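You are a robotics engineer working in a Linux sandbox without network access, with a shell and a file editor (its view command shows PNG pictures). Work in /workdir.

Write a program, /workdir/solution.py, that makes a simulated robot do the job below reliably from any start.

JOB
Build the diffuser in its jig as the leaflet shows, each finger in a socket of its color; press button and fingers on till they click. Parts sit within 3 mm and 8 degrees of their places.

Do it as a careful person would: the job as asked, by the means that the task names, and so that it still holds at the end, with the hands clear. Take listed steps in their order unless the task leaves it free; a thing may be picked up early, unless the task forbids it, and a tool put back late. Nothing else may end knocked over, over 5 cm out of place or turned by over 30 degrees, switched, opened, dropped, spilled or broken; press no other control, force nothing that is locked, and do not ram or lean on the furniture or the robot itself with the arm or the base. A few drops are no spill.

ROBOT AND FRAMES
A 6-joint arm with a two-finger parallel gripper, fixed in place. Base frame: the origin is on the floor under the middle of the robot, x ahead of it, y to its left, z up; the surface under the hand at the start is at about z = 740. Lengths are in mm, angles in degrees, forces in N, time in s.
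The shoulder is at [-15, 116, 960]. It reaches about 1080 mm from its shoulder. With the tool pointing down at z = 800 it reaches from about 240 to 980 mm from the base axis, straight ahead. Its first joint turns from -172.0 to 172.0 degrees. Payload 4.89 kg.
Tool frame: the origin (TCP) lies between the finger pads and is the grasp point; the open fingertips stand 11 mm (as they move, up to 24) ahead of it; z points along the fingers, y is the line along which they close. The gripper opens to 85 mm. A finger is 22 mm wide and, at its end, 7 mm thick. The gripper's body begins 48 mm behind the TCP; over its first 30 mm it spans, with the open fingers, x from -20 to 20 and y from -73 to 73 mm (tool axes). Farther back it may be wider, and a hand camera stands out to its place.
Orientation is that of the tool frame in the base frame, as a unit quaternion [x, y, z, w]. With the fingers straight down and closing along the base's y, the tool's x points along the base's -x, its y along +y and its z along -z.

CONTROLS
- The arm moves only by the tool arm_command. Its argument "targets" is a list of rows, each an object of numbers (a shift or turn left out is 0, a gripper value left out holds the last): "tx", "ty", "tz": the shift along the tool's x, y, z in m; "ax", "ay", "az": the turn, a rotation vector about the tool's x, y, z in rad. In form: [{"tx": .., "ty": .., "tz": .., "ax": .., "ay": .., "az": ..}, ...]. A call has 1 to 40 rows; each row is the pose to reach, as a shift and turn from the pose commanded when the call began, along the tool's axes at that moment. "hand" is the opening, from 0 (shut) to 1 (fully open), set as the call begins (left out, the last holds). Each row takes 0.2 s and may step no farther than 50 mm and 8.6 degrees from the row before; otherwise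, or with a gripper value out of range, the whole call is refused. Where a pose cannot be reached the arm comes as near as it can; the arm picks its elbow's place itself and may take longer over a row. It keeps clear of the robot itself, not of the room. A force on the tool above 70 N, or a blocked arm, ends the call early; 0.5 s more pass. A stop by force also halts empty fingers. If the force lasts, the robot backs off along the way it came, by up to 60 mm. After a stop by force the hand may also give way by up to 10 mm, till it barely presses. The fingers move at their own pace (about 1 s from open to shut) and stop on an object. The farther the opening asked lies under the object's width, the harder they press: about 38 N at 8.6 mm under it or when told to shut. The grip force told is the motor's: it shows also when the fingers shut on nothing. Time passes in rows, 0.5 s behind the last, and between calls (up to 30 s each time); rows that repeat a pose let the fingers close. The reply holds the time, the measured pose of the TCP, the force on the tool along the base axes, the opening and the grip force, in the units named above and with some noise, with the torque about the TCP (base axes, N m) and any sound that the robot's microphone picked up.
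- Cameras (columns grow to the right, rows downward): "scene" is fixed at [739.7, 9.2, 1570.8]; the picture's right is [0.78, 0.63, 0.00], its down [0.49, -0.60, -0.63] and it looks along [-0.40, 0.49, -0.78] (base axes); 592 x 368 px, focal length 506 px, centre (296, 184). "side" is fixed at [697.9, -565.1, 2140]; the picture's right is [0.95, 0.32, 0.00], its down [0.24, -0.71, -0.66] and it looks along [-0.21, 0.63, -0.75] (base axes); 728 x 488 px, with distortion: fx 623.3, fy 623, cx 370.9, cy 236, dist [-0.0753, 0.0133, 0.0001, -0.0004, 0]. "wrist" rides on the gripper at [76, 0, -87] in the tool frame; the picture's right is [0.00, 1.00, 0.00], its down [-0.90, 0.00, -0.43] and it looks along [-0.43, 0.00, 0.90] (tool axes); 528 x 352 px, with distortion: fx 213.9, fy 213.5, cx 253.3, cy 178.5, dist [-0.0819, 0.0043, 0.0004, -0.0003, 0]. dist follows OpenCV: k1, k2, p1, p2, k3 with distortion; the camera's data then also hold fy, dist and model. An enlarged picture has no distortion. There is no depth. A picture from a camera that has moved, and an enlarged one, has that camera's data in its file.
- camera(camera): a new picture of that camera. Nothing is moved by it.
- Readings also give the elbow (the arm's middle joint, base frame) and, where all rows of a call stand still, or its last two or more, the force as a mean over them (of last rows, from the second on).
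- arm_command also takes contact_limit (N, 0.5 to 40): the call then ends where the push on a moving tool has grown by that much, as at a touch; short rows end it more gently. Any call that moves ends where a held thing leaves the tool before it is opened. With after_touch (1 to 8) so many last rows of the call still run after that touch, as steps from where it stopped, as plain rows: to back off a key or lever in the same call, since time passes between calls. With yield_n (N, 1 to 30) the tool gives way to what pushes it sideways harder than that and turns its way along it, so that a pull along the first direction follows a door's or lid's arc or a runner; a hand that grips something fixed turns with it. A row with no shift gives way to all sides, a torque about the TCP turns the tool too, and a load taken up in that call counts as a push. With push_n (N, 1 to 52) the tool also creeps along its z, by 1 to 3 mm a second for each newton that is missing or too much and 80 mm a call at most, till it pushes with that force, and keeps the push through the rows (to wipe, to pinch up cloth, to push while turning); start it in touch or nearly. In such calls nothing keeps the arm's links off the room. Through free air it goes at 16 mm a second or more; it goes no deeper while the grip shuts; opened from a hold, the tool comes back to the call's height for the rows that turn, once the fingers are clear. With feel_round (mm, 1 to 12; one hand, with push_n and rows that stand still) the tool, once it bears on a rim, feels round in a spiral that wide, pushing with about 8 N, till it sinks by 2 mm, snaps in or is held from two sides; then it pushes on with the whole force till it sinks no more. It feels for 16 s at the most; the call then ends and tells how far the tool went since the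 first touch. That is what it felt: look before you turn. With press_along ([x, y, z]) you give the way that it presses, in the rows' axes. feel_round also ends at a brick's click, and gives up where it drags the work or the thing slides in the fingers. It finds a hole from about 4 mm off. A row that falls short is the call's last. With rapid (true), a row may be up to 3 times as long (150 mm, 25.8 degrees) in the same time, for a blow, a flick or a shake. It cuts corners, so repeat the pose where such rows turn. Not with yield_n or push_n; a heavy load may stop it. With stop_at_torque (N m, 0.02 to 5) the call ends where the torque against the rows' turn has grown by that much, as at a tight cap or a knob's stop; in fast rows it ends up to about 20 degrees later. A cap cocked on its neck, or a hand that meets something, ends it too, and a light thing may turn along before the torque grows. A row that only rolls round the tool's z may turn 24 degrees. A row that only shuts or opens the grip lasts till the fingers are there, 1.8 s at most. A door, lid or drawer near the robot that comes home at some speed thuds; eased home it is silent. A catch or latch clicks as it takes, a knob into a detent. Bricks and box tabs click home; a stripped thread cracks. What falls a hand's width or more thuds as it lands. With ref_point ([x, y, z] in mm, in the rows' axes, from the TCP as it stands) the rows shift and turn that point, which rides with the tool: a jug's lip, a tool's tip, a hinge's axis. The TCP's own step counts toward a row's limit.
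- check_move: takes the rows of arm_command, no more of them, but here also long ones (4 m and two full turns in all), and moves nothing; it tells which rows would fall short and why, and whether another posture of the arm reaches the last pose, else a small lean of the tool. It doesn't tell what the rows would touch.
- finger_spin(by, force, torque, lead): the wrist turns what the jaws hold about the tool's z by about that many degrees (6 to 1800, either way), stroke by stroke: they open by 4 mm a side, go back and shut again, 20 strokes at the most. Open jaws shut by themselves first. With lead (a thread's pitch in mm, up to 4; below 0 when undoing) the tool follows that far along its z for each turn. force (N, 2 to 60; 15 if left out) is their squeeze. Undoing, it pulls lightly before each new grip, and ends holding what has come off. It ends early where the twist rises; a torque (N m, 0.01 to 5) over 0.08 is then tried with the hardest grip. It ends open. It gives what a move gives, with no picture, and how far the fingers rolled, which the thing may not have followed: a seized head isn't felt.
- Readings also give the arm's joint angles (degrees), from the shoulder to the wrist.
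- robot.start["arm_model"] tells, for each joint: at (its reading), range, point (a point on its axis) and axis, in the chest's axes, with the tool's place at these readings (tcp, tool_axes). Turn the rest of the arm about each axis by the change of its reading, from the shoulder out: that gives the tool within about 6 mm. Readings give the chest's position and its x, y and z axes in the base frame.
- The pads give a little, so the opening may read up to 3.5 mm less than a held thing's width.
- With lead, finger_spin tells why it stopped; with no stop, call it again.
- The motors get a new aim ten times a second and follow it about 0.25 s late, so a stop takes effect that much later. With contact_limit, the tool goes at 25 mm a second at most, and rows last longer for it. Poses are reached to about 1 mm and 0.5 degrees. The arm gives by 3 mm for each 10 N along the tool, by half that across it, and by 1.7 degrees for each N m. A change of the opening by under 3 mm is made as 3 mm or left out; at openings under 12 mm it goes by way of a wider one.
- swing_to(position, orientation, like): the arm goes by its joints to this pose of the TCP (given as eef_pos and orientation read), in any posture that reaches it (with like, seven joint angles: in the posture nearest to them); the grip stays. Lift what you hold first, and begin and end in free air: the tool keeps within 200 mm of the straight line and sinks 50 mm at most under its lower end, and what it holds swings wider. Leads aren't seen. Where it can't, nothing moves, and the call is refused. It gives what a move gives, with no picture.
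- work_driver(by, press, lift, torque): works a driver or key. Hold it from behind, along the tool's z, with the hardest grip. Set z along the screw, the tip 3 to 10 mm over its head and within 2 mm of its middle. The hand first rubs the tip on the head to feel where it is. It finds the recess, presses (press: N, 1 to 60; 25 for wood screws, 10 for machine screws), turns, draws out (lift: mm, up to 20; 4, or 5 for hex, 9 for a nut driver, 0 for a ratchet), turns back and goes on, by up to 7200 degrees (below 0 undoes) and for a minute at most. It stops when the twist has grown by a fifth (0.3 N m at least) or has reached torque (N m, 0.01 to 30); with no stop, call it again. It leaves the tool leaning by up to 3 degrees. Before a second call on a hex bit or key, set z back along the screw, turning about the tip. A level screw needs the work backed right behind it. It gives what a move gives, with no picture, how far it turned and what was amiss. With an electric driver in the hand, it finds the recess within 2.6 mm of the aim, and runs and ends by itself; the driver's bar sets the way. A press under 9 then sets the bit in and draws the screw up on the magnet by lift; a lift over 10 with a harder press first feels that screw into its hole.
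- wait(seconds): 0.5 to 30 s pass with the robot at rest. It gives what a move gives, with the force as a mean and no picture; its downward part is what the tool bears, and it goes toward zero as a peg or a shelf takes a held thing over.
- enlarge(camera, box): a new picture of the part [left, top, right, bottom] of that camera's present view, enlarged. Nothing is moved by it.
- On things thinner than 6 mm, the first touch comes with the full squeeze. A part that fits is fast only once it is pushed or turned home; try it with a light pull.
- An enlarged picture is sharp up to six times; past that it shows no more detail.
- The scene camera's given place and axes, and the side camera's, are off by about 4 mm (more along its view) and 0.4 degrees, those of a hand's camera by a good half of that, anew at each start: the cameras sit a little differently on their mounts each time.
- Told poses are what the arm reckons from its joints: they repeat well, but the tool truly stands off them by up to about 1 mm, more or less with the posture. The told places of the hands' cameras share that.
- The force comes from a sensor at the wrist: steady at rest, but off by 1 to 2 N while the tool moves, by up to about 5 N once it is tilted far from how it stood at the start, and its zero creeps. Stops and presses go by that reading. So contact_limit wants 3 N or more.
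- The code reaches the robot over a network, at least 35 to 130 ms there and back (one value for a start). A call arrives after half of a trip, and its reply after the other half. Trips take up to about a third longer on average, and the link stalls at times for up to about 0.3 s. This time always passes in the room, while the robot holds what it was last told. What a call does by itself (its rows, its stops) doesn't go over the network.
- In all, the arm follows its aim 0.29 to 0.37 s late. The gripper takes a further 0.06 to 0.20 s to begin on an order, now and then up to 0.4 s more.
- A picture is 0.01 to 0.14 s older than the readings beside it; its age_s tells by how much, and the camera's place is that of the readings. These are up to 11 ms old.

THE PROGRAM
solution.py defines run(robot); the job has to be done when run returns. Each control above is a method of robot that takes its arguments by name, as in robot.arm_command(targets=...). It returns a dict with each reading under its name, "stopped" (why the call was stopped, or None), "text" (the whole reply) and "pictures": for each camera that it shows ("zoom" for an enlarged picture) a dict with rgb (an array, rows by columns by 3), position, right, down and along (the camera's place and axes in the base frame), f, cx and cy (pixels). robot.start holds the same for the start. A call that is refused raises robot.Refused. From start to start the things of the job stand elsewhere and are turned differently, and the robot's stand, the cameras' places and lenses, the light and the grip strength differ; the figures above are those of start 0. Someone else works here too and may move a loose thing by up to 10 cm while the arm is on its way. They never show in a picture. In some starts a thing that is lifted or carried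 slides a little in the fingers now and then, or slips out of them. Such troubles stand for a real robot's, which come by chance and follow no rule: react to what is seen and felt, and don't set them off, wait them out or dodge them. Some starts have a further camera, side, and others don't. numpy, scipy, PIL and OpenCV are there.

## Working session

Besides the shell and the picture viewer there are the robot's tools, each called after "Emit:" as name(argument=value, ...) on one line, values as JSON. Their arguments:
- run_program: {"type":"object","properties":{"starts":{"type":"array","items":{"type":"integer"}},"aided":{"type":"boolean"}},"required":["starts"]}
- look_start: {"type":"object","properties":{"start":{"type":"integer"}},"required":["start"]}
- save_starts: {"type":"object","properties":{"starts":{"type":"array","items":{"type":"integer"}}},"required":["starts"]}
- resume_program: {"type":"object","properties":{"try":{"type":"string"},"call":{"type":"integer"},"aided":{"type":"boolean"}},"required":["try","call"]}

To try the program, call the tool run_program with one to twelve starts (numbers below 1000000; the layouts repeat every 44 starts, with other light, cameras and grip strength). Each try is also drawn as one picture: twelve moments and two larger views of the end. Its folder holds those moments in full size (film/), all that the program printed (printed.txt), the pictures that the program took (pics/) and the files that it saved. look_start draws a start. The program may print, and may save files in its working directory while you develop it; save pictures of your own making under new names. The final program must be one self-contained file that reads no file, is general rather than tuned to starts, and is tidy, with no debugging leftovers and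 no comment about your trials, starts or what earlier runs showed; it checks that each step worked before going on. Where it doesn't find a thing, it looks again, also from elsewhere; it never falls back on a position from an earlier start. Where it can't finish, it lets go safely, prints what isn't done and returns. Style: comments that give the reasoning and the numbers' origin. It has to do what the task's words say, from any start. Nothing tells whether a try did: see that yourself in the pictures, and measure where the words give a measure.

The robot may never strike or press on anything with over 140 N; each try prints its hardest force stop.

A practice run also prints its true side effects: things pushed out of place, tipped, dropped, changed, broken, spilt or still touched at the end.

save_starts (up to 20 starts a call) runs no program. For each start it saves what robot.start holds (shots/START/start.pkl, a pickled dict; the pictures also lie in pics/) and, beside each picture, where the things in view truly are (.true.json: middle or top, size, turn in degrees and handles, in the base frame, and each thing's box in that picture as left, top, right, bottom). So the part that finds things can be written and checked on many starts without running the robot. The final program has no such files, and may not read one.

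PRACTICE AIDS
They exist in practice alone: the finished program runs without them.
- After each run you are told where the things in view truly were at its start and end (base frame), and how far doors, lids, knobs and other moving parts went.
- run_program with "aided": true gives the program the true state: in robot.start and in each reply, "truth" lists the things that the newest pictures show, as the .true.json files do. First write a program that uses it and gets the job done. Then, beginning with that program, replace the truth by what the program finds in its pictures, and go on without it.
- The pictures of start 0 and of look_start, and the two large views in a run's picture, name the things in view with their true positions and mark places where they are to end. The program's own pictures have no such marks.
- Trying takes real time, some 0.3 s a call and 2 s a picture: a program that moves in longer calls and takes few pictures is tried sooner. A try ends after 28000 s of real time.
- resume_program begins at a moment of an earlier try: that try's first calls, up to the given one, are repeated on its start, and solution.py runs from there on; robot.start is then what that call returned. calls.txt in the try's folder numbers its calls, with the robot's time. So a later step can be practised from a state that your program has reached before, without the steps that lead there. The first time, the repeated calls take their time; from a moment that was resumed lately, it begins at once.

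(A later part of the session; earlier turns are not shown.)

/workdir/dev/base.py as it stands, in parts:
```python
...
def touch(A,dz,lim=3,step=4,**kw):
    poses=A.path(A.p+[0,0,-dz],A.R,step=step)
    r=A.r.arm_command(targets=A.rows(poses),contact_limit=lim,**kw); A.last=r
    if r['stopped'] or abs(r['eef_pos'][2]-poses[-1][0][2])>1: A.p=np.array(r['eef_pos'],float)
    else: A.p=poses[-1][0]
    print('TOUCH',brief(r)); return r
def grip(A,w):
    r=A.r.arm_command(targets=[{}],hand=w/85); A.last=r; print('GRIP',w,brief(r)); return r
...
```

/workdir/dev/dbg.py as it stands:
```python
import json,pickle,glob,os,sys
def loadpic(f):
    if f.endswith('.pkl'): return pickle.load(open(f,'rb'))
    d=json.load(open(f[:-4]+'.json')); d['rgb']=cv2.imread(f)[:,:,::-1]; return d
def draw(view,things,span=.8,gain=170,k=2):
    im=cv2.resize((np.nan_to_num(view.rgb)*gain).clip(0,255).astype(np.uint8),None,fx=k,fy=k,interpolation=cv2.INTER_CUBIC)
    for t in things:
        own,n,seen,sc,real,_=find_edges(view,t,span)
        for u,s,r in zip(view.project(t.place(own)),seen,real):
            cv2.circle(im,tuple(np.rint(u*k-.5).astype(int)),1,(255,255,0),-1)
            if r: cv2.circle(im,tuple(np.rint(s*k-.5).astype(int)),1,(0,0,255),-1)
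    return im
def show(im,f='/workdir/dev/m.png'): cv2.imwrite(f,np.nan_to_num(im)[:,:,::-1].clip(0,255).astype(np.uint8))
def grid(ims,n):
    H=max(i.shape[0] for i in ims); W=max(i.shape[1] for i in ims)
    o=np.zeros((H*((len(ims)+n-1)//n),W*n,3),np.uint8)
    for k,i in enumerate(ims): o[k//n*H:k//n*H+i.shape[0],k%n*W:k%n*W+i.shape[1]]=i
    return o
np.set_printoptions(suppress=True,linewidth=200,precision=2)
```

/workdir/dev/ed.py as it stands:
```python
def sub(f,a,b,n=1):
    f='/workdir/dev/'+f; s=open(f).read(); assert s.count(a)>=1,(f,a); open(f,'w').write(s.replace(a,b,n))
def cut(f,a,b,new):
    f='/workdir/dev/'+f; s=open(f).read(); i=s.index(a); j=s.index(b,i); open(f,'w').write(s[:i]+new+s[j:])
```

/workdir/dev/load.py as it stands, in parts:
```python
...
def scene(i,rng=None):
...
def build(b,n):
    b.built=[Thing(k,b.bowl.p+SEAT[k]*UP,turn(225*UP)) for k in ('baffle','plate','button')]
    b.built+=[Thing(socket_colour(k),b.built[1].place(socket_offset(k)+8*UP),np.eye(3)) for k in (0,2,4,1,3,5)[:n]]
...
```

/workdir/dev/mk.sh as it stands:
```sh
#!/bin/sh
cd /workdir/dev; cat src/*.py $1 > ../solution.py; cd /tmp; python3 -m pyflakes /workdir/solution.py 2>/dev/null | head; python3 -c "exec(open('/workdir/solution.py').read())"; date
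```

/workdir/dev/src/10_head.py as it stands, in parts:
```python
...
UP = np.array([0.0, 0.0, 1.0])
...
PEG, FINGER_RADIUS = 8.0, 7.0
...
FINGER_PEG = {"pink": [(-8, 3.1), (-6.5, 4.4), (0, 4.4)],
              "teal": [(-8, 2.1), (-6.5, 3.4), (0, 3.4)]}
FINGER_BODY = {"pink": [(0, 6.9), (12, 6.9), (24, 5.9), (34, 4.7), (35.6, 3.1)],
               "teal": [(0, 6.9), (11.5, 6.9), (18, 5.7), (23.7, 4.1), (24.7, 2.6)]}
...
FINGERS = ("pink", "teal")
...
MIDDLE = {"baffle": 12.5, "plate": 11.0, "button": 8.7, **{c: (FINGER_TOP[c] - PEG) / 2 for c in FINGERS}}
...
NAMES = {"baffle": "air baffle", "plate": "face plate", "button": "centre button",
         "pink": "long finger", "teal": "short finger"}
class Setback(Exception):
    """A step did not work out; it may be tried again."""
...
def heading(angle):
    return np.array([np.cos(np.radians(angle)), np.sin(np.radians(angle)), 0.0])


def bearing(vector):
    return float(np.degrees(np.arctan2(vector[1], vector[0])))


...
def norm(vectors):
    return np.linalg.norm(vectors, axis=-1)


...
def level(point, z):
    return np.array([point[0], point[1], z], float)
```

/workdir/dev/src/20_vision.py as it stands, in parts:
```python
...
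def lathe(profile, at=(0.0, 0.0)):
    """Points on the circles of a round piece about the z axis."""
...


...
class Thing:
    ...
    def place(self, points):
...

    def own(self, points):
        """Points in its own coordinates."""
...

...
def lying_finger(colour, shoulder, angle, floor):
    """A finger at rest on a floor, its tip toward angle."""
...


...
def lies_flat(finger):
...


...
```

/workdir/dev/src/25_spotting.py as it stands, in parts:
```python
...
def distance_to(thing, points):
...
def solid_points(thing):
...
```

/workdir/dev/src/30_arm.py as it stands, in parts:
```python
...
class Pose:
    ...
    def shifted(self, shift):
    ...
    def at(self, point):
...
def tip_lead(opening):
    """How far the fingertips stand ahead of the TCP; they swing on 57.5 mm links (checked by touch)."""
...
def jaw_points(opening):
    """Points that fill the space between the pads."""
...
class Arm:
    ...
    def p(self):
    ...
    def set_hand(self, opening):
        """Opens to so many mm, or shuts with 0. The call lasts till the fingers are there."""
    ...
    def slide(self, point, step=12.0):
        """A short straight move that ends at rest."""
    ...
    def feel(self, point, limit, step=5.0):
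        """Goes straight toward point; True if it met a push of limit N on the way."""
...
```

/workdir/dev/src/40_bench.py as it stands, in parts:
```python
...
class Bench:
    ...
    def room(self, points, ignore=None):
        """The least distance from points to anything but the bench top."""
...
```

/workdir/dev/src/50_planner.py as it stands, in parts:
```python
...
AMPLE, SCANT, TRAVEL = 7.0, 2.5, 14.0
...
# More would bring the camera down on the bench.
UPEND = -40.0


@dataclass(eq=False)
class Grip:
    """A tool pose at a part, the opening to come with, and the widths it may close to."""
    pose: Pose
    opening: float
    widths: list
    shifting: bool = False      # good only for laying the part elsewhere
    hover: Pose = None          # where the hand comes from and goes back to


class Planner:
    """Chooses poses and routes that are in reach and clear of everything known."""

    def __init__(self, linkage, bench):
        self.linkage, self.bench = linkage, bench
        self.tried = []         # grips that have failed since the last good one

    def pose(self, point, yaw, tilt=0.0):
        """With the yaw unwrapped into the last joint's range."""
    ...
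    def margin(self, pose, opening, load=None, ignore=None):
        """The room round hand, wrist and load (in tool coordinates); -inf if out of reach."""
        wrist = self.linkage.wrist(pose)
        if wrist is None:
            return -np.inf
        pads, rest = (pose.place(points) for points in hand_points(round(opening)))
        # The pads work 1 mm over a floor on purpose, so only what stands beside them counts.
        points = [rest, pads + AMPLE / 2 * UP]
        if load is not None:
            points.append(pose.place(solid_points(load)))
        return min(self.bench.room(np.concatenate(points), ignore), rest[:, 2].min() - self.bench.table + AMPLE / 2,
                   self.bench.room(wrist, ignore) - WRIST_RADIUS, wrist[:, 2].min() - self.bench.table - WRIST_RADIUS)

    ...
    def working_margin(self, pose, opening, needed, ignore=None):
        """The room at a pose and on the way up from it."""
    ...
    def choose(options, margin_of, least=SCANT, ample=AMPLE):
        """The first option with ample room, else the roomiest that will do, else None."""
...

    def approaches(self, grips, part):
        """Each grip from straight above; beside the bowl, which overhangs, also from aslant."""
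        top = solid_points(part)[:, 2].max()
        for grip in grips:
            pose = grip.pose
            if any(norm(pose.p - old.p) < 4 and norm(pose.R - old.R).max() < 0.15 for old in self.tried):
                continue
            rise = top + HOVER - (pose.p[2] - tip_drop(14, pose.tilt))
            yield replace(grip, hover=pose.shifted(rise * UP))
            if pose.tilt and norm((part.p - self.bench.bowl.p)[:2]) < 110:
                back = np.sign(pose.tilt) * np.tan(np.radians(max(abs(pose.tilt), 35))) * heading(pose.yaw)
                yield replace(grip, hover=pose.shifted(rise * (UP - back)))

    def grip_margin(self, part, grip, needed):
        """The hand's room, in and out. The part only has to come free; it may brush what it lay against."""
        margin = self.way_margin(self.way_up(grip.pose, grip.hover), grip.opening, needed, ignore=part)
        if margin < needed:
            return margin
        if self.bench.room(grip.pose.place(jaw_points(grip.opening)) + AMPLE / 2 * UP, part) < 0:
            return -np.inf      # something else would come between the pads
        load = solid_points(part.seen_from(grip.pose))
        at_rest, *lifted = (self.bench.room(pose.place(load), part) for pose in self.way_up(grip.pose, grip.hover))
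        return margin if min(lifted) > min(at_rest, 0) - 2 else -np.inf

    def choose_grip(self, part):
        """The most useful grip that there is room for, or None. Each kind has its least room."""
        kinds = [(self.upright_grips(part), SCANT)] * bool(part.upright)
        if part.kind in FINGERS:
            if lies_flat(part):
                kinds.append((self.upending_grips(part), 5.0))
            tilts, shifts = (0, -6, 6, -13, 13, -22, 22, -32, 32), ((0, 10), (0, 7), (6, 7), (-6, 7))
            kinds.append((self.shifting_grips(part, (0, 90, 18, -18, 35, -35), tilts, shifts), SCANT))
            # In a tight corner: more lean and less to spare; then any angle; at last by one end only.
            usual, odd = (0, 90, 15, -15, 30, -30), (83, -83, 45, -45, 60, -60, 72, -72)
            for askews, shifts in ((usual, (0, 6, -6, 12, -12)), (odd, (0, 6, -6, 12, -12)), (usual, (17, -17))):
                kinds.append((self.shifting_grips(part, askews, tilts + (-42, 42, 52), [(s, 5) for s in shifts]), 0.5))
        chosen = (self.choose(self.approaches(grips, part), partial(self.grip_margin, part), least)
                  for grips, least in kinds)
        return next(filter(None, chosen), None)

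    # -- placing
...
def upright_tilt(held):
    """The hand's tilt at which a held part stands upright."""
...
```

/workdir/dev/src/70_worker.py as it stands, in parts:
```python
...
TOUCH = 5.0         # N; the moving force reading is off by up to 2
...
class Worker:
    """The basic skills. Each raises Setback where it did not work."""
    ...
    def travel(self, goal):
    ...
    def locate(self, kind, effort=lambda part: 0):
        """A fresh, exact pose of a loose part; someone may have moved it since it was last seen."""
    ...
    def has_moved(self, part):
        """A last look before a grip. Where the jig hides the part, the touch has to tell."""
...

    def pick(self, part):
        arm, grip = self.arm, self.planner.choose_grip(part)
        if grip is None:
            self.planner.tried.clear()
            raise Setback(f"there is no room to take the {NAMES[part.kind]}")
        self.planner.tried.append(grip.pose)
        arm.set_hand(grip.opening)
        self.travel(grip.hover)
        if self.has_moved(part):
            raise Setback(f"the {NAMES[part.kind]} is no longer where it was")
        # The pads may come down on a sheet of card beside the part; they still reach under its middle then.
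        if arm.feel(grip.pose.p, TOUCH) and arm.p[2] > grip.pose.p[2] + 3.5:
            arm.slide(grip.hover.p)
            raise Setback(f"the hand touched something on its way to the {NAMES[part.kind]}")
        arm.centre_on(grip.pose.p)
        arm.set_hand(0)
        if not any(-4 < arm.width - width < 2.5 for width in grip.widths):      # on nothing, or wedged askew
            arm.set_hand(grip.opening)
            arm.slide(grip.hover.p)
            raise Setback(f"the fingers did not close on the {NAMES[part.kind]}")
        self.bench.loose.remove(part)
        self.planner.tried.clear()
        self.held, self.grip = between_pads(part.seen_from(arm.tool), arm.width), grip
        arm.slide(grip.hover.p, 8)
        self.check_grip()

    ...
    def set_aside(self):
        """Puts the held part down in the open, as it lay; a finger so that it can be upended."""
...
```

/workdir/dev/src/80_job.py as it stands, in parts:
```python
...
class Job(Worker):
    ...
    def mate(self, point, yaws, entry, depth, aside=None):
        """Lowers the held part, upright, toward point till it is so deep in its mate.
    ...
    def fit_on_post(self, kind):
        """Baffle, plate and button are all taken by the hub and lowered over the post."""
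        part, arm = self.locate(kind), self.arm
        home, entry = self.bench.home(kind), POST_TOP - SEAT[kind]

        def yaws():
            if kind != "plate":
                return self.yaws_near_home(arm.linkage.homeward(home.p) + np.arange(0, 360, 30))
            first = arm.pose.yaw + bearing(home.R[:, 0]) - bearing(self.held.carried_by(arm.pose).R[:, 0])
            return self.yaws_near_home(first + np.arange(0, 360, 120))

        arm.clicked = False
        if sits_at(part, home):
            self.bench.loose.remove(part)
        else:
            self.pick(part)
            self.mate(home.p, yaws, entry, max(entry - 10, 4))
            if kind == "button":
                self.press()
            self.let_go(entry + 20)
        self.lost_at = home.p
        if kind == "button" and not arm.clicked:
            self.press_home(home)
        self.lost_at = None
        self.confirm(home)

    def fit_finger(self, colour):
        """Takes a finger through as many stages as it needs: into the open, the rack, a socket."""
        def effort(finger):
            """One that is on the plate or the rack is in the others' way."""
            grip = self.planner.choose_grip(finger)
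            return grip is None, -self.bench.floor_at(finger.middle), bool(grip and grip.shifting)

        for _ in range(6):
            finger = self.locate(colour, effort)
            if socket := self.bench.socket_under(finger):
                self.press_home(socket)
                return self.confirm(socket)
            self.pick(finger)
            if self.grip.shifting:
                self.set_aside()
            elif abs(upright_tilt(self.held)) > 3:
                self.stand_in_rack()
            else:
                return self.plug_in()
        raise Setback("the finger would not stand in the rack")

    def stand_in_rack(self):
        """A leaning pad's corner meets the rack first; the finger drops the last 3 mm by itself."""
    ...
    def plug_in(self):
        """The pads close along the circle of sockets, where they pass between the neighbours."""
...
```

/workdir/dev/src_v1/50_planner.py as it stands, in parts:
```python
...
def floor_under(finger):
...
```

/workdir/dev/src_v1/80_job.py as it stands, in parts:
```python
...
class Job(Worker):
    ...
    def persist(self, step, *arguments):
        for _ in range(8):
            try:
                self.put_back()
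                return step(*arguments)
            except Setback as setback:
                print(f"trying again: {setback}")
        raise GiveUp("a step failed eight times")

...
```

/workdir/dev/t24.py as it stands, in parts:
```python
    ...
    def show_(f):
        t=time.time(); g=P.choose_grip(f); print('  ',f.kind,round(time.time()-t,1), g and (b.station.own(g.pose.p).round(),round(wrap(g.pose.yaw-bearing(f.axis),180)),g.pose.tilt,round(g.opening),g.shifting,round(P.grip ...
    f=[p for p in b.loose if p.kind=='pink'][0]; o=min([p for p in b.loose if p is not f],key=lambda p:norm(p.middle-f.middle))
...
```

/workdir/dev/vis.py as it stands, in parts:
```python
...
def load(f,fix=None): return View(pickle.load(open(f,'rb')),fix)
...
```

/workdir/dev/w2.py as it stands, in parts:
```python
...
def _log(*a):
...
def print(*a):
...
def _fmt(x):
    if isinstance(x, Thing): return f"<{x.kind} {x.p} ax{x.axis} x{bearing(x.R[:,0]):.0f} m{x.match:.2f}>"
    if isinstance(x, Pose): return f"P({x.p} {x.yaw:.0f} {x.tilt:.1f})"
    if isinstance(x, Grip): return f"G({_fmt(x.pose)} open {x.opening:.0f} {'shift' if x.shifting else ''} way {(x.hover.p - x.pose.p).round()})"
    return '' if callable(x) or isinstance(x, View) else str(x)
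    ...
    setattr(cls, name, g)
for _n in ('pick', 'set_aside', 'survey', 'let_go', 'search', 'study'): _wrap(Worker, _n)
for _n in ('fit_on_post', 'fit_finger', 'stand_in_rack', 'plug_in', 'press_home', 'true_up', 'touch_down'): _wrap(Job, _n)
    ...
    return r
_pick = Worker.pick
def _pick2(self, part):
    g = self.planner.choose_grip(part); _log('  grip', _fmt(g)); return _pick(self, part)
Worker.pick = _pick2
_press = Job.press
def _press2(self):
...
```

```bash
cd /workdir/dev; cp -r src src_v2; cat > x2.py <<'E'
exec(open('/workdir/dev/ed.py').read())
sub('src/50_planner.py','''UPEND = -40.0
''','''UPEND = -40.0
ROLL = 15.0         # how far a finger can be rolled under a pad of 22 mm and stay well under it
''')
sub('src/50_planner.py','''    hover: Pose = None          # where the hand comes from and goes back to

''','''    hover: Pose = None          # where the hand comes from and goes back to
    stroke: np.ndarray = None   # for no grip, but a touch from above: the way the hand then goes


def off_floor(pads):
    """The pads work 1 mm over a floor on purpose, so only what stands beside them counts."""
    return np.maximum(pads, [-np.inf, -np.inf, pads[:, 2].min() + AMPLE / 2])

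''')
sub('src/50_planner.py','''        # The pads work 1 mm over a floor on purpose, so only what stands beside them counts.
        points = [rest, pads + AMPLE / 2 * UP]
''','''        points = [rest, off_floor(pads)]
''')
sub('src/50_planner.py','''    def approaches(self, grips, part):''','''    def rolling_touches(self, finger):
        """Shut fingertips on the thick end, to roll a finger into more room. It goes half as far as the hand."""
        def room_after(way):
            return self.bench.room(solid_points(finger) + ROLL * way, finger)

        way = max((heading(bearing(finger.axis) + side) for side in (90, -90)), key=room_after)
        if room_after(way) > room_after(0) + ROLL / 4:
            crest = level(finger.place(6 * UP), self.bench.table + 2 * FINGER_RADIUS + tip_lead(0))
            for behind, turned in itertools.product((ROLL / 2, 0), (0, 180)):
                yield Grip(self.pose(crest - behind * way, bearing(way) + turned), 0, [], shifting=True,
                           stroke=(ROLL + 2 * behind) * way)

    def approaches(self, grips, part):''')
sub('src/50_planner.py','''        if self.bench.room(grip.pose.place(jaw_points(grip.opening)) + AMPLE / 2 * UP, part) < 0:
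''','''        if grip.stroke is not None:
            return min(margin, self.working_margin(grip.pose.shifted(grip.stroke), 0, needed, part))
        if self.bench.room(off_floor(grip.pose.place(jaw_points(grip.opening))), part) < 0:
''')
sub('src/50_planner.py','''            # In a tight corner: more lean''','''            if lies_flat(part) and abs(floor_under(part) - self.bench.table) < 3:
                kinds.append((self.rolling_touches(part), SCANT))
            # In a tight corner: more lean''')
E
python3 x2.py; grep -n "def lies_flat" -A6 src/*.py; grep -n "def floor_under" -A6 src/*.py; grep -n "def lying_finger" -A10 src/*.py
sed -i 's/g.shifting,round/g.shifting,g.stroke,round/' t24.py; python3 t24.py
```

```text
src/20_vision.py:280:def lies_flat(finger):
src/20_vision.py-281-    return abs(angle_between(finger.axis, UP) - 90 - FINGER_DIP[finger.kind]) < 4
src/20_vision.py-282-
src/20_vision.py-283-
src/20_vision.py-284-def finger_along(colour, middle, axis):
src/20_vision.py-285-    R = turn(bearing(axis) * UP) @ turn([0, angle_between(axis, UP), 0])
src/20_vision.py-286-    return Thing(colour, middle - MIDDLE[colour] * R[:, 2], R)
src/20_vision.py:275:def floor_under(finger):
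src/20_vision.py-276-    """The floor that a finger would lie flat on."""
src/20_vision.py-277-    return finger.p[2] - lying_finger(finger.kind, finger.p, 0, 0.0).p[2]
src/20_vision.py-278-
src/20_vision.py-279-
src/20_vision.py-280-def lies_flat(finger):
src/20_vision.py-281-    return abs(angle_between(finger.axis, UP) - 90 - FINGER_DIP[finger.kind]) < 4
src/20_vision.py:268:def lying_finger(colour, shoulder, angle, floor):
src/20_vision.py-269-    """A finger at rest on a floor, its tip toward angle."""
src/20_vision.py-270-    dip = FINGER_DIP[colour]
src/20_vision.py-271-    rise = FINGER_RADIUS * np.cos(np.radians(dip)) + FINGER_BODY[colour][1][0] * np.sin(np.radians(dip))
src/20_vision.py-272-    return Thing(colour, level(shoulder, floor + rise), turn(angle * UP) @ turn([0, 90 + dip, 0]))
src/20_vision.py-273-
src/20_vision.py-274-
src/20_vision.py-275-def floor_under(finger):
src/20_vision.py-276-    """The floor that a finger would lie flat on."""
src/20_vision.py-277-    return finger.p[2] - lying_finger(finger.kind, finger.p, 0, 0.0).p[2]
src/20_vision.py-278-
[('baffle', array([ -75., -112.])), ('plate', array([-158.,    8.])), ('button', array([ 30., -91.])), ('pink', array([-170., -187.])), ('pink', array([   3., -195.])), ('pink', array([209., -55.])), ('teal', array([ 138., -235.])), ('teal', array([ -33., -246.])), ('teal', array([204., -90.]))]
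teal [[139.0, -252.0], [136.0, -219.0]]
teal [[-17.0, -245.0], [-49.0, -248.0]]
pink [[221.0, -73.0], [196.0, -37.0]]
teal [[200.0, -106.0], [209.0, -75.0]]
   pink 1.2 (array([207., -66.,  38.]), -90, 0.0, 0, True, array([29.54, -5.21,  0.  ]), np.float64(3.7))
   teal 3.9 None
   pink 1.1 (array([214., -57.,  27.]), 35, -13, 41, True, None, np.float64(3.9))
teal [[139.0, -252.0], [136.0, -219.0]]
teal [[-17.0, -245.0], [-49.0, -248.0]]
pink [[210.0, -67.0], [199.0, -25.0]]
teal [[199.0, -107.0], [208.0, -76.0]]
   pink 1.1 (array([206., -53.,  38.]), -90, 0.0, 0, True, array([12.99, -7.5 ,  0.  ]), np.float64(6.1))
   teal 1.6 (array([196., -92.,  38.]), -90, 0.0, 0, True, array([ 15.  , -25.98,   0.  ]), np.float64(5.5))
   pink 1.0 (array([206., -53.,  38.]), -90, 0.0, 0, True, array([12.99, -7.5 ,  0.  ]), np.float64(6.1))
```

```bash
cd /workdir/dev; cat > x2.py <<'E'
exec(open('/workdir/dev/ed.py').read())
sub('src/50_planner.py','''    def rolling_touches(self, finger):
        """Shut fingertips on the thick end, to roll a finger into more room. It goes half as far as the hand."""
''','''    def rolling_touches(self, finger, behind):
        """Shut fingertips on the thick end, so far behind its crest, to roll a finger into more room."""
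''')
sub('src/50_planner.py','''            for behind, turned in itertools.product((ROLL / 2, 0), (0, 180)):
''','''            for turned in (0, 180):     # the finger goes half as far as the hand
''')
sub('src/50_planner.py','''                kinds.append((self.rolling_touches(part), SCANT))
''','''                kinds += [(self.rolling_touches(part, behind), SCANT) for behind in (ROLL / 2, 0)]
''')
E
python3 x2.py; cat > t26.py <<'E'
exec(open('/workdir/dev/load.py').read())
import collections
from multiprocessing import Pool
def cls(P,f):
    g=P.choose_grip(f)
    return 'none' if g is None else 'roll' if g.stroke is not None else 'direct' if not g.shifting else 'shift' if P.grip_margin(f,g,0)>=SCANT else 'tight'
def job(k):
    rng=np.random.default_rng(k)
    i=rng.integers(20); s,b,P=scene(i,rng); b.loose=[]; b.foot=(rng.uniform(-.09,.09),185); build(b,k%6)
    fs=[]
    for n in range(int(sys.argv[3])):
      for _ in range(999):
        c=FINGERS[rng.integers(2)]; a=rng.uniform(0,360)
        m=b.station.place(np.array([rng.uniform(-200,260),rng.uniform(-160,135),0])) if not fs else level(fs[0].middle,740)+rng.uniform(10,45)*heading(rng.uniform(0,360))
        f=lying_finger(c,m-MIDDLE[c]*heading(a),a,740.)
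        r=b.room(f.place(lathe(FINGER_BODY[c]+FINGER_PEG[c])[::3]))
        if r>0 and (fs or r<15 and norm(m-b.bowl.p)>80) and (not fs or b.room(f.place(np.outer(np.linspace(-4,20,9),UP)))>7): break
      fs.append(f); b.loose.append(f)
    t=time.time(); c0=cls(P,fs[0]); t=time.time()-t
    c1=[cls(P,f) for f in fs[1:]] if c0 in('none','tight') else []
    return c0,tuple(c1),t,(k,i,b.station.own(fs[0].middle)[:2].round())
C=collections.Counter(); T=[]
for c0,c1,t,d in Pool(int(sys.argv[1])).map(job,range(int(sys.argv[2])),3):
    C[(c0,)+c1]+=1; T.append(t)
    if c0=='none' and set(c1)<={'none'}: print(d)
print(dict(C),np.percentile(T,[50,90,99,100]))
E
nproc; export OMP_NUM_THREADS=1; time python3 t26.py 4 200 1; time python3 t26.py 4 300 2
```

```text
2
{('shift',): 156, ('direct',): 38, ('roll',): 5, ('tight',): 1} [0.56 2.45 5.03 9.55]
(180, np.int64(4), array([83., 11.]))
{('shift',): 218, ('none', 'roll'): 2, ('none', 'shift'): 8, ('roll',): 19, ('direct',): 17, ('tight', 'shift'): 27, ('tight', 'none'): 2, ('tight', 'direct'): 1, ('tight', 'roll'): 1, ('none', 'tight'): 1, ('none', 'none'): 1, ('none', 'direct'): 1, ('tight', 'tight'): 2} [ 2.04  7.44 12.05 12.54]
real	0m54.844s
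user	1m35.258s
sys	0m0.365s

real	4m23.647s
user	8m2.796s
sys	0m0.728s
```

```bash
cd /workdir/dev; cat > x2.py <<'E'
exec(open('/workdir/dev/ed.py').read())
sub('src/50_planner.py','''    hover: Pose = None          # where''','''    tight: bool = False         # with hardly any room
    hover: Pose = None          # where''')
sub('src/50_planner.py','''        chosen = (self.choose(self.approaches(grips, part), partial(self.grip_margin, part), least)
                  for grips, least in kinds)
        return next(filter(None, chosen), None)
''','''        for grips, least in kinds:
            if grip := self.choose(self.approaches(grips, part), partial(self.grip_margin, part), least):
                return replace(grip, tight=least < SCANT)
        return None

    def first_to_move(self, part):
        """The part itself, unless it is hemmed in and a loose neighbour is easier to get at."""
        def hardship(thing):
            grip = self.choose_grip(thing)
            return grip is None, bool(grip and grip.tight)

        near = [other for other in self.bench.loose if other is not part and distance_to(other, part.middle) < 50]
        return min([part] + near, key=hardship) if near else part
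''')
sub('src/70_worker.py','''    def pick(self, part):
        arm, grip = self.arm, self.planner.choose_grip(part)
        if grip is None:
            self.planner.tried.clear()
            raise Setback(f"there is no room to take the {NAMES[part.kind]}")
        self.planner.tried.append(grip.pose)
        arm.set_hand(grip.opening)
        self.travel(grip.hover)
        if self.has_moved(part):
''','''    def take(self, part):
        """True if the part is now in the hand and fit to go on; False if more room had to be made first."""
        first = self.planner.first_to_move(part)
        target = part if first is part else self.locate(first.kind, lambda other: norm(other.middle - first.middle))
        grip = self.planner.choose_grip(target)
        if grip is None:
            self.planner.tried.clear()
            raise Setback(f"there is no room to take the {NAMES[target.kind]}")
        self.planner.tried.append(grip.pose)
        self.arm.set_hand(grip.opening)
        self.travel(grip.hover)
        if grip.stroke is not None:
            self.roll(grip)
        else:
            self.pick(target, grip)
            if grip.shifting or target is not part:
                self.set_aside()
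        return self.held is not None

    def roll(self, touch):
        """Bears on a lying finger and draws the hand across it. 1.5 mm past the touch is about 5 N more."""
        arm = self.arm
        if arm.feel(touch.pose.p - 4 * UP, TOUCH, 2) and arm.p[2] < touch.pose.p[2] + 3:
            arm.slide(arm.pose.p - 1.5 * UP)
            arm.slide(arm.pose.p + touch.stroke, 3)
        arm.slide(level(arm.pose.p, touch.hover.p[2]), 4)

    def pick(self, part, grip):
        arm = self.arm
        if self.has_moved(part):
''')
sub('src/80_job.py','''            self.pick(part)
            self.mate(''','''            if not self.take(part):
                raise Setback(f"the {NAMES[kind]} was hemmed in")
            self.mate(''')
sub('src/80_job.py','''            self.pick(finger)
            if self.grip.shifting:
                self.set_aside()
            elif abs(upright_tilt(self.held)) > 3:
                self.stand_in_rack()
            else:
                return self.plug_in()
''','''            if self.take(finger):
                if abs(upright_tilt(self.held)) <= 3:
                    return self.plug_in()
                self.stand_in_rack()
''')
sub('src/80_job.py','''        for _ in range(6):
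            finger = self.locate''','''        for _ in range(8):
            finger = self.locate''')
sub('wrap.py','''for _n in ('pick', 'set_aside',''','''for _n in ('take', 'roll', 'pick', 'set_aside',''')
sub('wrap.py','''_pick = Worker.pick
def _pick2(self, part):
    g = self.planner.choose_grip(part); _log('  grip', _fmt(g)); return _pick(self, part)
Worker.pick = _pick2
''','''_roll = Worker.roll
def _roll2(self, g):
    _S['all'] = 1
    try: _roll(self, g)
    finally: _S['all'] = 0
Worker.roll = _roll2
''')
sub('wrap.py','''{'shift' if x.shifting else ''} way''','''{'shift' if x.shifting else ''} {'TIGHT' if x.tight else ''} {x.stroke} way''')
E
python3 x2.py; cat res.py; cat w3.py | tail -5; cat w2.py | tail -30; cat drop.py; cat ../runs/026_start25/calls.txt | sed -n 176,184p
```

```text
# ---- development only: go on from a saved state
def _resume(self):
    d = pickle.load(open(RES_STATE, 'rb')); pic = pickle.load(open(RES_PIC, 'rb'))
    b = Bench(Thing('rack', *d['rack'])); b.loose = [Thing(*x) for x in d['loose']]; b.built = [Thing(*x) for x in d['built']]; b.foot = d['foot']; b.bowl.p = d['bowl']
    self.bench = b; self.planner = Planner(self.arm.linkage, b); self.eyes.mount, self.eyes.white = pic['mount'], pic['white']
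    while kind := self.bench.next_kind():
        self.persist(self.fit_finger if kind in FINGERS else self.fit_on_post, kind)
        print(f"{NAMES[kind]} fitted")
    self.persist(self.inspect)
Job.build = _resume
_run3 = run
def run(robot):
    s0 = pickle.load(open(RES_START, 'rb'))
    class R:
        start = dict(s0, **{k: v for k, v in robot.start.items() if k != 'pictures'}); Refused = robot.Refused
        def __getattr__(s, n): return getattr(robot, n)
    _e = Eyes.__init__
    def e2(self, r, arm):
        keep = arm.reading; arm.reading = s0; _e(self, r, arm); arm.reading = keep
    Eyes.__init__ = e2
    _run3(R())
    _e = Eyes.__init__
    def e2(self, r, arm):
        keep = arm.reading; arm.reading = s0; _e(self, r, arm); arm.reading = keep
    Eyes.__init__ = e2
    _run3(R())
Job.__init__ = _init2
_run = run
def run(robot):
    try: _run(_Robot(robot))
    except Exception: builtins.print(traceback.format_exc()[-1200:])
    _log('ratios', sorted(_S.get('sf', [])))
DROP_KINDS, DROP_MAX, DROP_P = FINGERS, 6, 0.25

# ---- development only: deliberate drops at random moments of a carry
import random as _random
_travel = Worker.travel
_D = {'rng': None, 'n': 0}
def _travel2(self, goal):
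    if _D['rng'] is None: _D['rng'] = _random.Random(int(np.asarray(self.robot.start['pictures']['wrist']['rgb']).sum()))
    rng = _D['rng']
    if self.held and goal is not None and self.held.kind in DROP_KINDS and _D['n'] < DROP_MAX and rng.random() < DROP_P:
        corners = self.planner.route(self.arm.pose, goal, self.arm.opening, self.held)
        poses, last = [], self.arm.pose
        for corner in corners:
            if norm(corner.p - last.p) + abs(corner.yaw - last.yaw) + abs(corner.tilt - last.tilt) > 0.5:
                poses += last.line_to(corner, 35) + [corner] * 2; last = corner
        if len(poses) > 3:
            k = rng.randrange(1, len(poses)); _D['n'] += 1
            self.arm.send(poses[:k] + [poses[k - 1]]); self.check_grip()
            w = self.arm.opening; lost = self.held.carried_by(self.arm.tool)
            builtins.print(_S['n'], 'DROP', lost.kind, self.bench.station.own(lost.p).round(), 'tilt', round(angle_between(lost.axis, UP)))
            _log('DROP', lost.kind, self.bench.station.own(lost.p).round())
            self.arm.set_hand(w + 6); self.arm.set_hand(0); self.arm.opening = w; self.check_grip()
    return _travel(self, goal)
Worker.travel = _travel2

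# ---- development only: deliberate drops at random moments of a carry
import random as _random
_travel = Worker.travel
_D = {'rng': None, 'n': 0}
def _travel2(self, goal):
    if _D['rng'] is None: _D['rng'] = _random.Random(int(np.asarray(self.robot.start['pictures']['wrist']['rgb']).sum()))
    rng = _D['rng']
    if self.held and goal is not None and self.held.kind in DROP_KINDS and _D['n'] < DROP_MAX and rng.random() < DROP_P:
        corners = self.planner.route(self.arm.pose, goal, self.arm.opening, self.held)
        poses, last = [], self.arm.pose
        for corner in corners:
            if norm(corner.p - last.p) + abs(corner.yaw - last.yaw) + abs(corner.tilt - last.tilt) > 0.5:
                poses += last.line_to(corner, 35) + [corner] * 2; last = corner
        if len(poses) > 3:
            k = rng.randrange(1, len(poses)); _D['n'] += 1
            self.arm.send(poses[:k] + [poses[k - 1]]); self.check_grip()
            w = self.arm.opening; lost = self.held.carried_by(self.arm.tool)
            builtins.print(_S['n'], 'DROP', lost.kind, self.bench.station.own(lost.p).round(), 'tilt', round(angle_between(lost.axis, UP)))
            _log('DROP', lost.kind, self.bench.station.own(lost.p).round())
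            self.arm.set_hand(w + 6); self.arm.set_hand(0); self.arm.opening = w; self.check_grip()
    return _travel(self, goal)
Worker.travel = _travel2
176 285.1 s arm_command
177 286.7 s arm_command
178 286.8 s enlarge
179 291.9 s arm_command
180 292.0 s enlarge
181 292.2 s enlarge
182 297.3 s arm_command
183 301.8 s arm_command
184 301.9 s enlarge
```

```bash
cd /workdir/dev; ls ../runs/026_start25/s17* ../runs/026_start25/p178*; (echo "RES_STATE,RES_PIC,RES_START='/workdir/runs/026_start25/s178.pkl','/workdir/runs/026_start25/p178.pkl','/workdir/shots/25/start.pkl'"; cat wrap.py res.py) > w3.py; (cat wrap.py; echo "DROP_KINDS, DROP_MAX, DROP_P = FINGERS, 6, 0.25"; cat drop.py) > w2.py; ./mk.sh w3.py
```

```text
../runs/026_start25/p178.pkl
../runs/026_start25/s178.pkl
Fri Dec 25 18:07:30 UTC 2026
```

Emit:
resume_program(try="026_start25", call=178, aided=true)

```text
start 25: the program ran to its end; ended at 737 s after 250 calls; force stops 0; side effects: none; picture: runs/028_start25/film.png
truly, at the start (base frame, mm): air baffle middle [324.0, 600.0, 752.0], turned 118.0 degrees; face plate middle [350.0, 744.0, 751.0], turned -56.0 degrees; center button middle [413.0, 540.0, 749.0], turned 56.0 degrees; long finger middle [203.0, 614.0, 747.0], turned -124.0 degrees; long finger middle [320.0, 486.0, 747.0], turned -65.0 degrees; long finger middle [565.0, 439.0, 747.0], turned 77.0 degrees; short finger middle [387.0, 362.0, 747.0], turned 47.0 degrees; short finger middle [259.0, 475.0, 747.0], turned 139.0 degrees; short finger middle [537.0, 418.0, 747.0], turned 26.0 degrees; red gift box lid flap middle [450.0, 293.0, 741.0], turned to -0.0 degrees (shut 90.0, open 0.0); red gift box lid middle [510.0, 232.0, 741.0], turned to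 -0.0 degrees (shut 90.0, open 0.0); red gift box left lid wing middle [432.0, 158.0, 741.0], turned to 0.0 degrees (shut 90.0, open 0.0); red gift box right lid wing middle [584.0, 311.0, 741.0], turned to 0.0 degrees (shut 90.0, open 0.0); red gift box back wall middle [574.0, 169.0, 741.0], turned to -0.0 degrees (shut 90.0, open 0.0); red gift box left back ear middle [491.0, 82.0, 741.0], turned to 0.0 degrees (shut 90.0, open 0.0); red gift box right back ear middle [661.0, 252.0, 741.0], turned to 0.0 degrees (shut 90.0, open 0.0)
truly, at the end (base frame, mm): air baffle middle [457.0, 626.0, 809.0], turned 111.0 degrees; face plate middle [456.0, 626.0, 830.0], turned -44.0 degrees; center button middle [457.0, 626.0, 850.0], turned 57.0 degrees; long finger middle [428.0, 597.0, 842.0], turned 157.0 degrees; long finger middle [495.0, 616.0, 842.0], turned -10.0 degrees; long finger middle [445.0, 664.0, 842.0], turned 4.0 degrees; short finger middle [484.0, 654.0, 836.0], turned 73.0 degrees; short finger middle [467.0, 587.0, 836.0], turned -151.0 degrees; short finger middle [417.0, 635.0, 836.0], turned 170.0 degrees; diffuser bowl middle [457.0, 626.0, 796.0], turned -45.0 degrees; red gift box lid flap middle [450.0, 293.0, 741.0], turned to -0.0 degrees (shut 90.0, open 0.0); lamp lens middle [179.0, 722.0, 753.0], turned -45.0 degrees; medium roller middle [229.0, 773.0, 771.0], turned -45.0 degrees; red gift box lid middle [510.0, 232.0, 741.0], turned to -0.0 degrees (shut 90.0, open 0.0); red gift box right lid wing middle [584.0, 311.0, 741.0], turned to 0.0 degrees (shut 90.0, open 0.0); red gift box left lid wing middle [432.0, 158.0, 741.0], turned to 0.0 degrees (shut 90.0, open 0.0)
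truly, parts that move: red gift box lid flap turns from 90 (shut) to 0 (open) degrees: -0 at the start, -0 to -0 on the way, -0 at the end; red gift box lid turns from 90 (shut) to 0 (open) degrees: -0 at the start, -0 to -0 on the way, -0 at the end; red gift box left lid wing turns from 90 (shut) to 0 (open) degrees: 0 at the start, 0 to 0 on the way, 0 at the end; red gift box right lid wing turns from 90 (shut) to 0 (open) degrees: 0 at the start, 0 to 0 on the way, 0 at the end; red gift box back wall turns from 90 (shut) to 0 (open) degrees: -0 at the start, -0 to -0 on the way, -0 at the end; red gift box left back ear turns from 90 (shut) to 0 (open) degrees: 0 at the start, 0 to 0 on the way, 0 at the end; red gift box right back ear turns from 90 (shut) to 0 (open) degrees: 0 at the start, 0 to 0 on the way, 0 at the end
21 trying again: the long finger slipped out of the hand
34 trying again: the long finger slipped out of the hand
```

```bash
cd /workdir/dev; ./lg 028_start25 0 62 190; grep -n "roll\|TIGHT" ../runs/028_start25/log.txt | cut -c1-200
```

```text
[ 0 286.8] fit_finger pink
[ 2 290.1] loose [('teal', 138, -235), ('teal', -33, -246), ('pink', 210, -54), ('teal', 205, -91)]
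[ 3 290.1] track <pink [562.3 426.4 747.89] ax[ 0.22 0.97 -0.09] x-100 m0.97> d [ 0. 1. -0.5] dax [ 0. -0.04] true-own [-0.3 -0.8 0.3] tilt 95 yaw 77.0
[ 3 290.1] track <pink [568.02 453.02 747.77] ax[-0.19 -0.98 -0.09] x80 m0.44> d [ 0. -0. 0.8] dax [ 0. -0.01] true-own [-0.4 -0.5 0.4] tilt 95 yaw 77.0
[ 3 290.1] take <pink [562.3 426.4 747.89] ax[ 0.22 0.97 -0.09] x-100 m0.97>
[ 4 290.1] . {'hand': 0.0} [602.6, 429.7, 900.1] F [-0.9, 0.5, -0.2] w 0.0 19.6 []
[ 5 302.9] roll G(P([556.28 433.86 777.64] 347 0.0) open 0 shift [29.28 -6.53 0. ] way [ 0. 0. 15.])
[ 6 302.9] . {'contact_limit': 5.0} [557.2, 433.8, 777.8] F [-0.3, -0.7, 0.7] w 0.0 19.6 ['stopped in row 10']
[ 7 305.7] . {} [556.6, 433.9, 777.6] F [-0.8, -1.8, 4.3] w 0.0 14.6 []
[ 8 306.8] . {} [585.7, 427.8, 777.6] F [-1.5, -0.6, 3.6] w 0.0 14.1 []
[ 9 309.9] . {} [585.8, 427.9, 792.5] F [-0.2, 0.4, -0.6] w 0.0 18.9 []
[ 11 315.3] loose [('teal', 138, -235), ('teal', -33, -246), ('pink', 221, -46), ('teal', 204, -91)]
[ 12 315.3] track <pink [576.96 423.99 747.84] ax[ 0.21 0.97 -0.09] x-100 m1.00> d [-0. 0.4 0.1] dax [-0. -0.04] true-own [ 0.1 -0.4 0.4] tilt 95 yaw -16.0
[ 12 315.3] track <pink [583.08 450.81 747.85] ax[-0.24 -0.97 -0.09] x80 m0.42> d [ 0. 1. -0.1] dax [ 0. -0.07] true-own [ 0.2 -0.5 0.3] tilt 95 yaw -16.0
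[ 12 315.3] take <pink [576.96 423.99 747.84] ax[ 0.21 0.97 -0.09] x-100 m1.00>
[ 13 315.3] . {'hand': np.float64(0.61)} [527.6, 448.7, 899.7] F [-0.2, -0.3, -0.8] w 51.4 0.0 []
[ 14 325.6] pick <pink [576.96 423.99 747.84] ax[ 0.21 0.97 -0.09] x-100 m1.00> G(P([585.12 436.26 766.77] 168 -13.0) open 51 shift None way [ 0. 0. 28.])
[ 15 325.6] track <pink [577.15 423.62 747.86] ax[ 0.22 0.97 -0.09] x-100 m0.99> d [ 0. -0.3 -0.3] dax [ 0. -0.] true-own [-0.1 -0. 0.3] tilt 95 yaw -16.0
[ 16 325.6] . {'contact_limit': 5.0} [585.4, 436.2, 766.5] F [-1.7, -0.2, -0.2] w 51.4 0.0 []
[ 17 327.7] . {'hand': 0.0} [585.5, 436.3, 766.7] F [-1.8, -0.1, 0.1] w 44.0 22.8 []
[ 18 331.3] set_aside
[ 19 331.3] . {} [358.5, 500.1, 799.1] F [1.3, -0.7, 0.1] w 18.5 0.9 ['stopped in row 17: the held thing left the tool; the commanded pose is now the measured one']
[ 20 339.2] . {'hand': 0.52} [358.4, 500.0, 799.2] F [1.3, -1.4, -0.2] w 44.4 0.1 []
[ 21 342.0] PRINT trying again: the long finger slipped out of the hand
[ 21 342.0] fit_finger pink
[ 21 342.0] search pink
[ 21 342.0] survey [372.99 496.03 739.83]
[ 23 344.9] loose [('pink', 45, -84), ('teal', 137, -236), ('teal', 204, -91), ('teal', -33, -246)]
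[ 25 347.7] loose [('teal', 137, -236), ('teal', -33, -246), ('pink', 45, -84), ('teal', 205, -89)]
[ 26 347.7] track <pink [441.87 538.93 747.9 ] ax[-0.97 -0.25 -0.09] x10 m0.97> d [-0. -1.2 -0.6] dax [0. 0.08] true-own [-0.5 -0.5 0.3] tilt 95 yaw -76.0
[ 26 347.7] track <pink [415.55 532.13 747.76] ax[ 0.96 0.27 -0.09] x-170 m0.35> d [-0. -0.9 1. ] dax [-0. 0.1] true-own [-0.8 -0.9 0.4] tilt 95 yaw -76.0
[ 26 347.7] take <pink [441.87 538.93 747.9 ] ax[-0.97 -0.25 -0.09] x10 m0.97>
[ 27 347.7] . {'hand': np.float64(0.61)} [453.1, 565.0, 899.8] F [-0.3, 0.0, 0.5] w 51.1 0.0 []
[ 28 353.3] pick <pink [441.87 538.93 747.9 ] ax[-0.97 -0.25 -0.09] x10 m0.97> G(P([430.61 527.46 765.93] 284 -6.0) open 51 shift None way [ 0. 0. 28.])
[ 29 353.3] track <pink [441.67 539.13 747.9 ] ax[-0.96 -0.25 -0.09] x10 m1.00> d [-0. -0.2 0.1] dax [-0. 0.] true-own [-0.4 -0.7 0.3] tilt 95 yaw -76.0
[ 30 353.3] . {'contact_limit': 5.0} [430.4, 527.2, 765.8] F [0.5, -0.3, -0.1] w 51.1 0.0 []
[ 31 355.3] . {'hand': 0.0} [430.6, 527.2, 767.1] F [-0.1, 0.3, 2.3] w 43.7 23.4 []
[ 32 357.2] . {} [430.8, 527.6, 786.7] F [0.1, -0.6, -0.4] w 1.5 1.3 ['stopped in row 4: the held thing left the tool; the commanded pose is now the measured one']
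[ 33 358.3] . {'hand': 0.51} [430.9, 527.7, 786.7] F [0.3, -0.6, -0.6] w 43.7 0.1 []
[ 34 361.1] PRINT trying again: the long finger slipped out of the hand
[ 34 361.1] fit_finger pink
[ 34 361.1] search pink
[ 34 361.1] survey [442.09 539.36 739.83]
[ 36 364.8] loose [('teal', 137, -236), ('teal', -33, -246), ('pink', 42, -88), ('teal', 204, -90)]
[ 38 367.1] loose [('teal', 137, -236), ('teal', -33, -246), ('pink', 43, -87), ('teal', 205, -90)]
[ 39 367.1] track <pink [437.46 537.84 747.85] ax[-0.97 -0.22 -0.09] x10 m0.99> d [-0. -0.9 -0.1] dax [0. 0.05] true-own [-0.1 -0.8 0.4] tilt 95 yaw -78.0
[ 39 367.1] track <pink [410.96 531.79 747.81] ax[ 0.97 0.24 -0.09] x-170 m0.38> d [-0. -0.5 0.4] dax [-0. 0.07] true-own [-0.3 -1.1 0.4] tilt 95 yaw -78.0
[ 39 367.1] take <pink [437.46 537.84 747.85] ax[-0.97 -0.22 -0.09] x10 m0.99>
[ 40 367.1] . {'hand': 0.25} [449.9, 563.8, 899.8] F [-0.1, -0.1, 0.8] w 21.1 0.1 []
[ 41 372.4] pick <pink [437.46 537.84 747.85] ax[-0.97 -0.22 -0.09] x10 m0.99> G(P([416.48 533.09 766.09] 193 -42.0) open 21 None way [ 0. 0. 28.])
[ 42 372.4] track <pink [437.56 537.67 747.86] ax[-0.97 -0.22 -0.09] x10 m1.00> d [-0. 0.2 -0.1] dax [-0. 0.] true-own [-0.2 -0.6 0.3] tilt 95 yaw -78.0
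[ 43 372.4] . {'contact_limit': 5.0} [416.2, 533.0, 766.2] F [-3.7, -1.8, 0.4] w 21.1 0.1 []
[ 44 374.4] . {'hand': 0.0} [416.2, 533.0, 766.2] F [-3.4, -1.8, 0.0] w 13.7 23.3 []
[ 45 377.5] stand_in_rack
[ 47 383.0] track <pink [509.49 432.62 790.63] ax[0.01 0. 1. ] x13 m1.00> d [ 0.5 -0.1 0.5] dax [ 0.02 -0. ] true-own [-0.7 -0.6 -0.4] tilt 0 yaw -67.0
[ 47 383.0] track <pink [509.5 432.62 790.61] ax[0.01 0. 1. ] x13 m1.00> d [ 0.5 -0.1 0.5] dax [ 0.01 -0. ] true-own [-0.7 -0.7 -0.4] tilt 0 yaw -67.0
[ 47 383.0] touch_down P([528.69 436.65 771.95] 193 53.0) 787.948300927045
[ 51 387.0] . {'contact_limit': 5.0} [528.5, 436.5, 775.2] F [1.8, 1.8, 3.3] w 13.7 23.7 ['stopped in row 9']
[ 51 389.4] let_go 45
[ 52 389.4] . {'hand': 0.24} [528.5, 436.5, 775.1] F [1.7, 1.9, 2.6] w 20.7 0.0 []
[ 55 396.3] loose [('teal', 137, -236), ('teal', -33, -246), ('pink', 175, -100), ('teal', 204, -91)]
[ 56 396.3] track <pink [508.83 432.1 751.83] ax[0. 0. 1.] x0 m1.00> d [-0.2 -0.1 0. ] dax [0. 0.] true-own [ 0.2 -1.1 0.4] tilt 0 yaw -66.0
[ 56 396.3] take <pink [508.83 432.1 751.83] ax[0. 0. 1.] x0 m1.00>
[ 57 396.3] . {'hand': 0.29} [547.0, 441.5, 900.0] F [-0.4, 0.5, -0.5] w 24.8 0.0 []
[ 58 401.4] pick <pink [508.83 432.1 751.83] ax[0. 0. 1.] x0 m1.00> G(P([508.83 432.1 778.92] 216 0.0) open 25 None way [ 0. 0. 47.])
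[ 59 401.4] track <pink [509.01 431.78 751.83] ax[ 0. -0. 1.] x0 m1.00> d [ 0.2 -0.3 0. ] dax [-0. -0.] true-own [-0. -0.8 0.4] tilt 0 yaw -66.0
[ 60 401.4] . {'contact_limit': 5.0} [508.6, 432.4, 779.4] F [-0.4, -0.8, -0.1] w 24.8 0.1 []
[ 61 404.2] . {'hand': 0.0} [508.5, 432.5, 778.3] F [-0.1, -1.1, 0.3] w 13.7 23.6 []
[ 62 407.6] plug_in
7:[  5  302.9] roll G(P([556.28 433.86 777.64] 347 0.0) open 0 shift  [29.28 -6.53  0.  ] way [ 0.  0. 15.])
215:[185  619.4] roll G(P([531.33 424.15 777.64] 296 0.0) open 0 shift  [ 13.36 -26.86   0.  ] way [ 0.  0. 14.])
```

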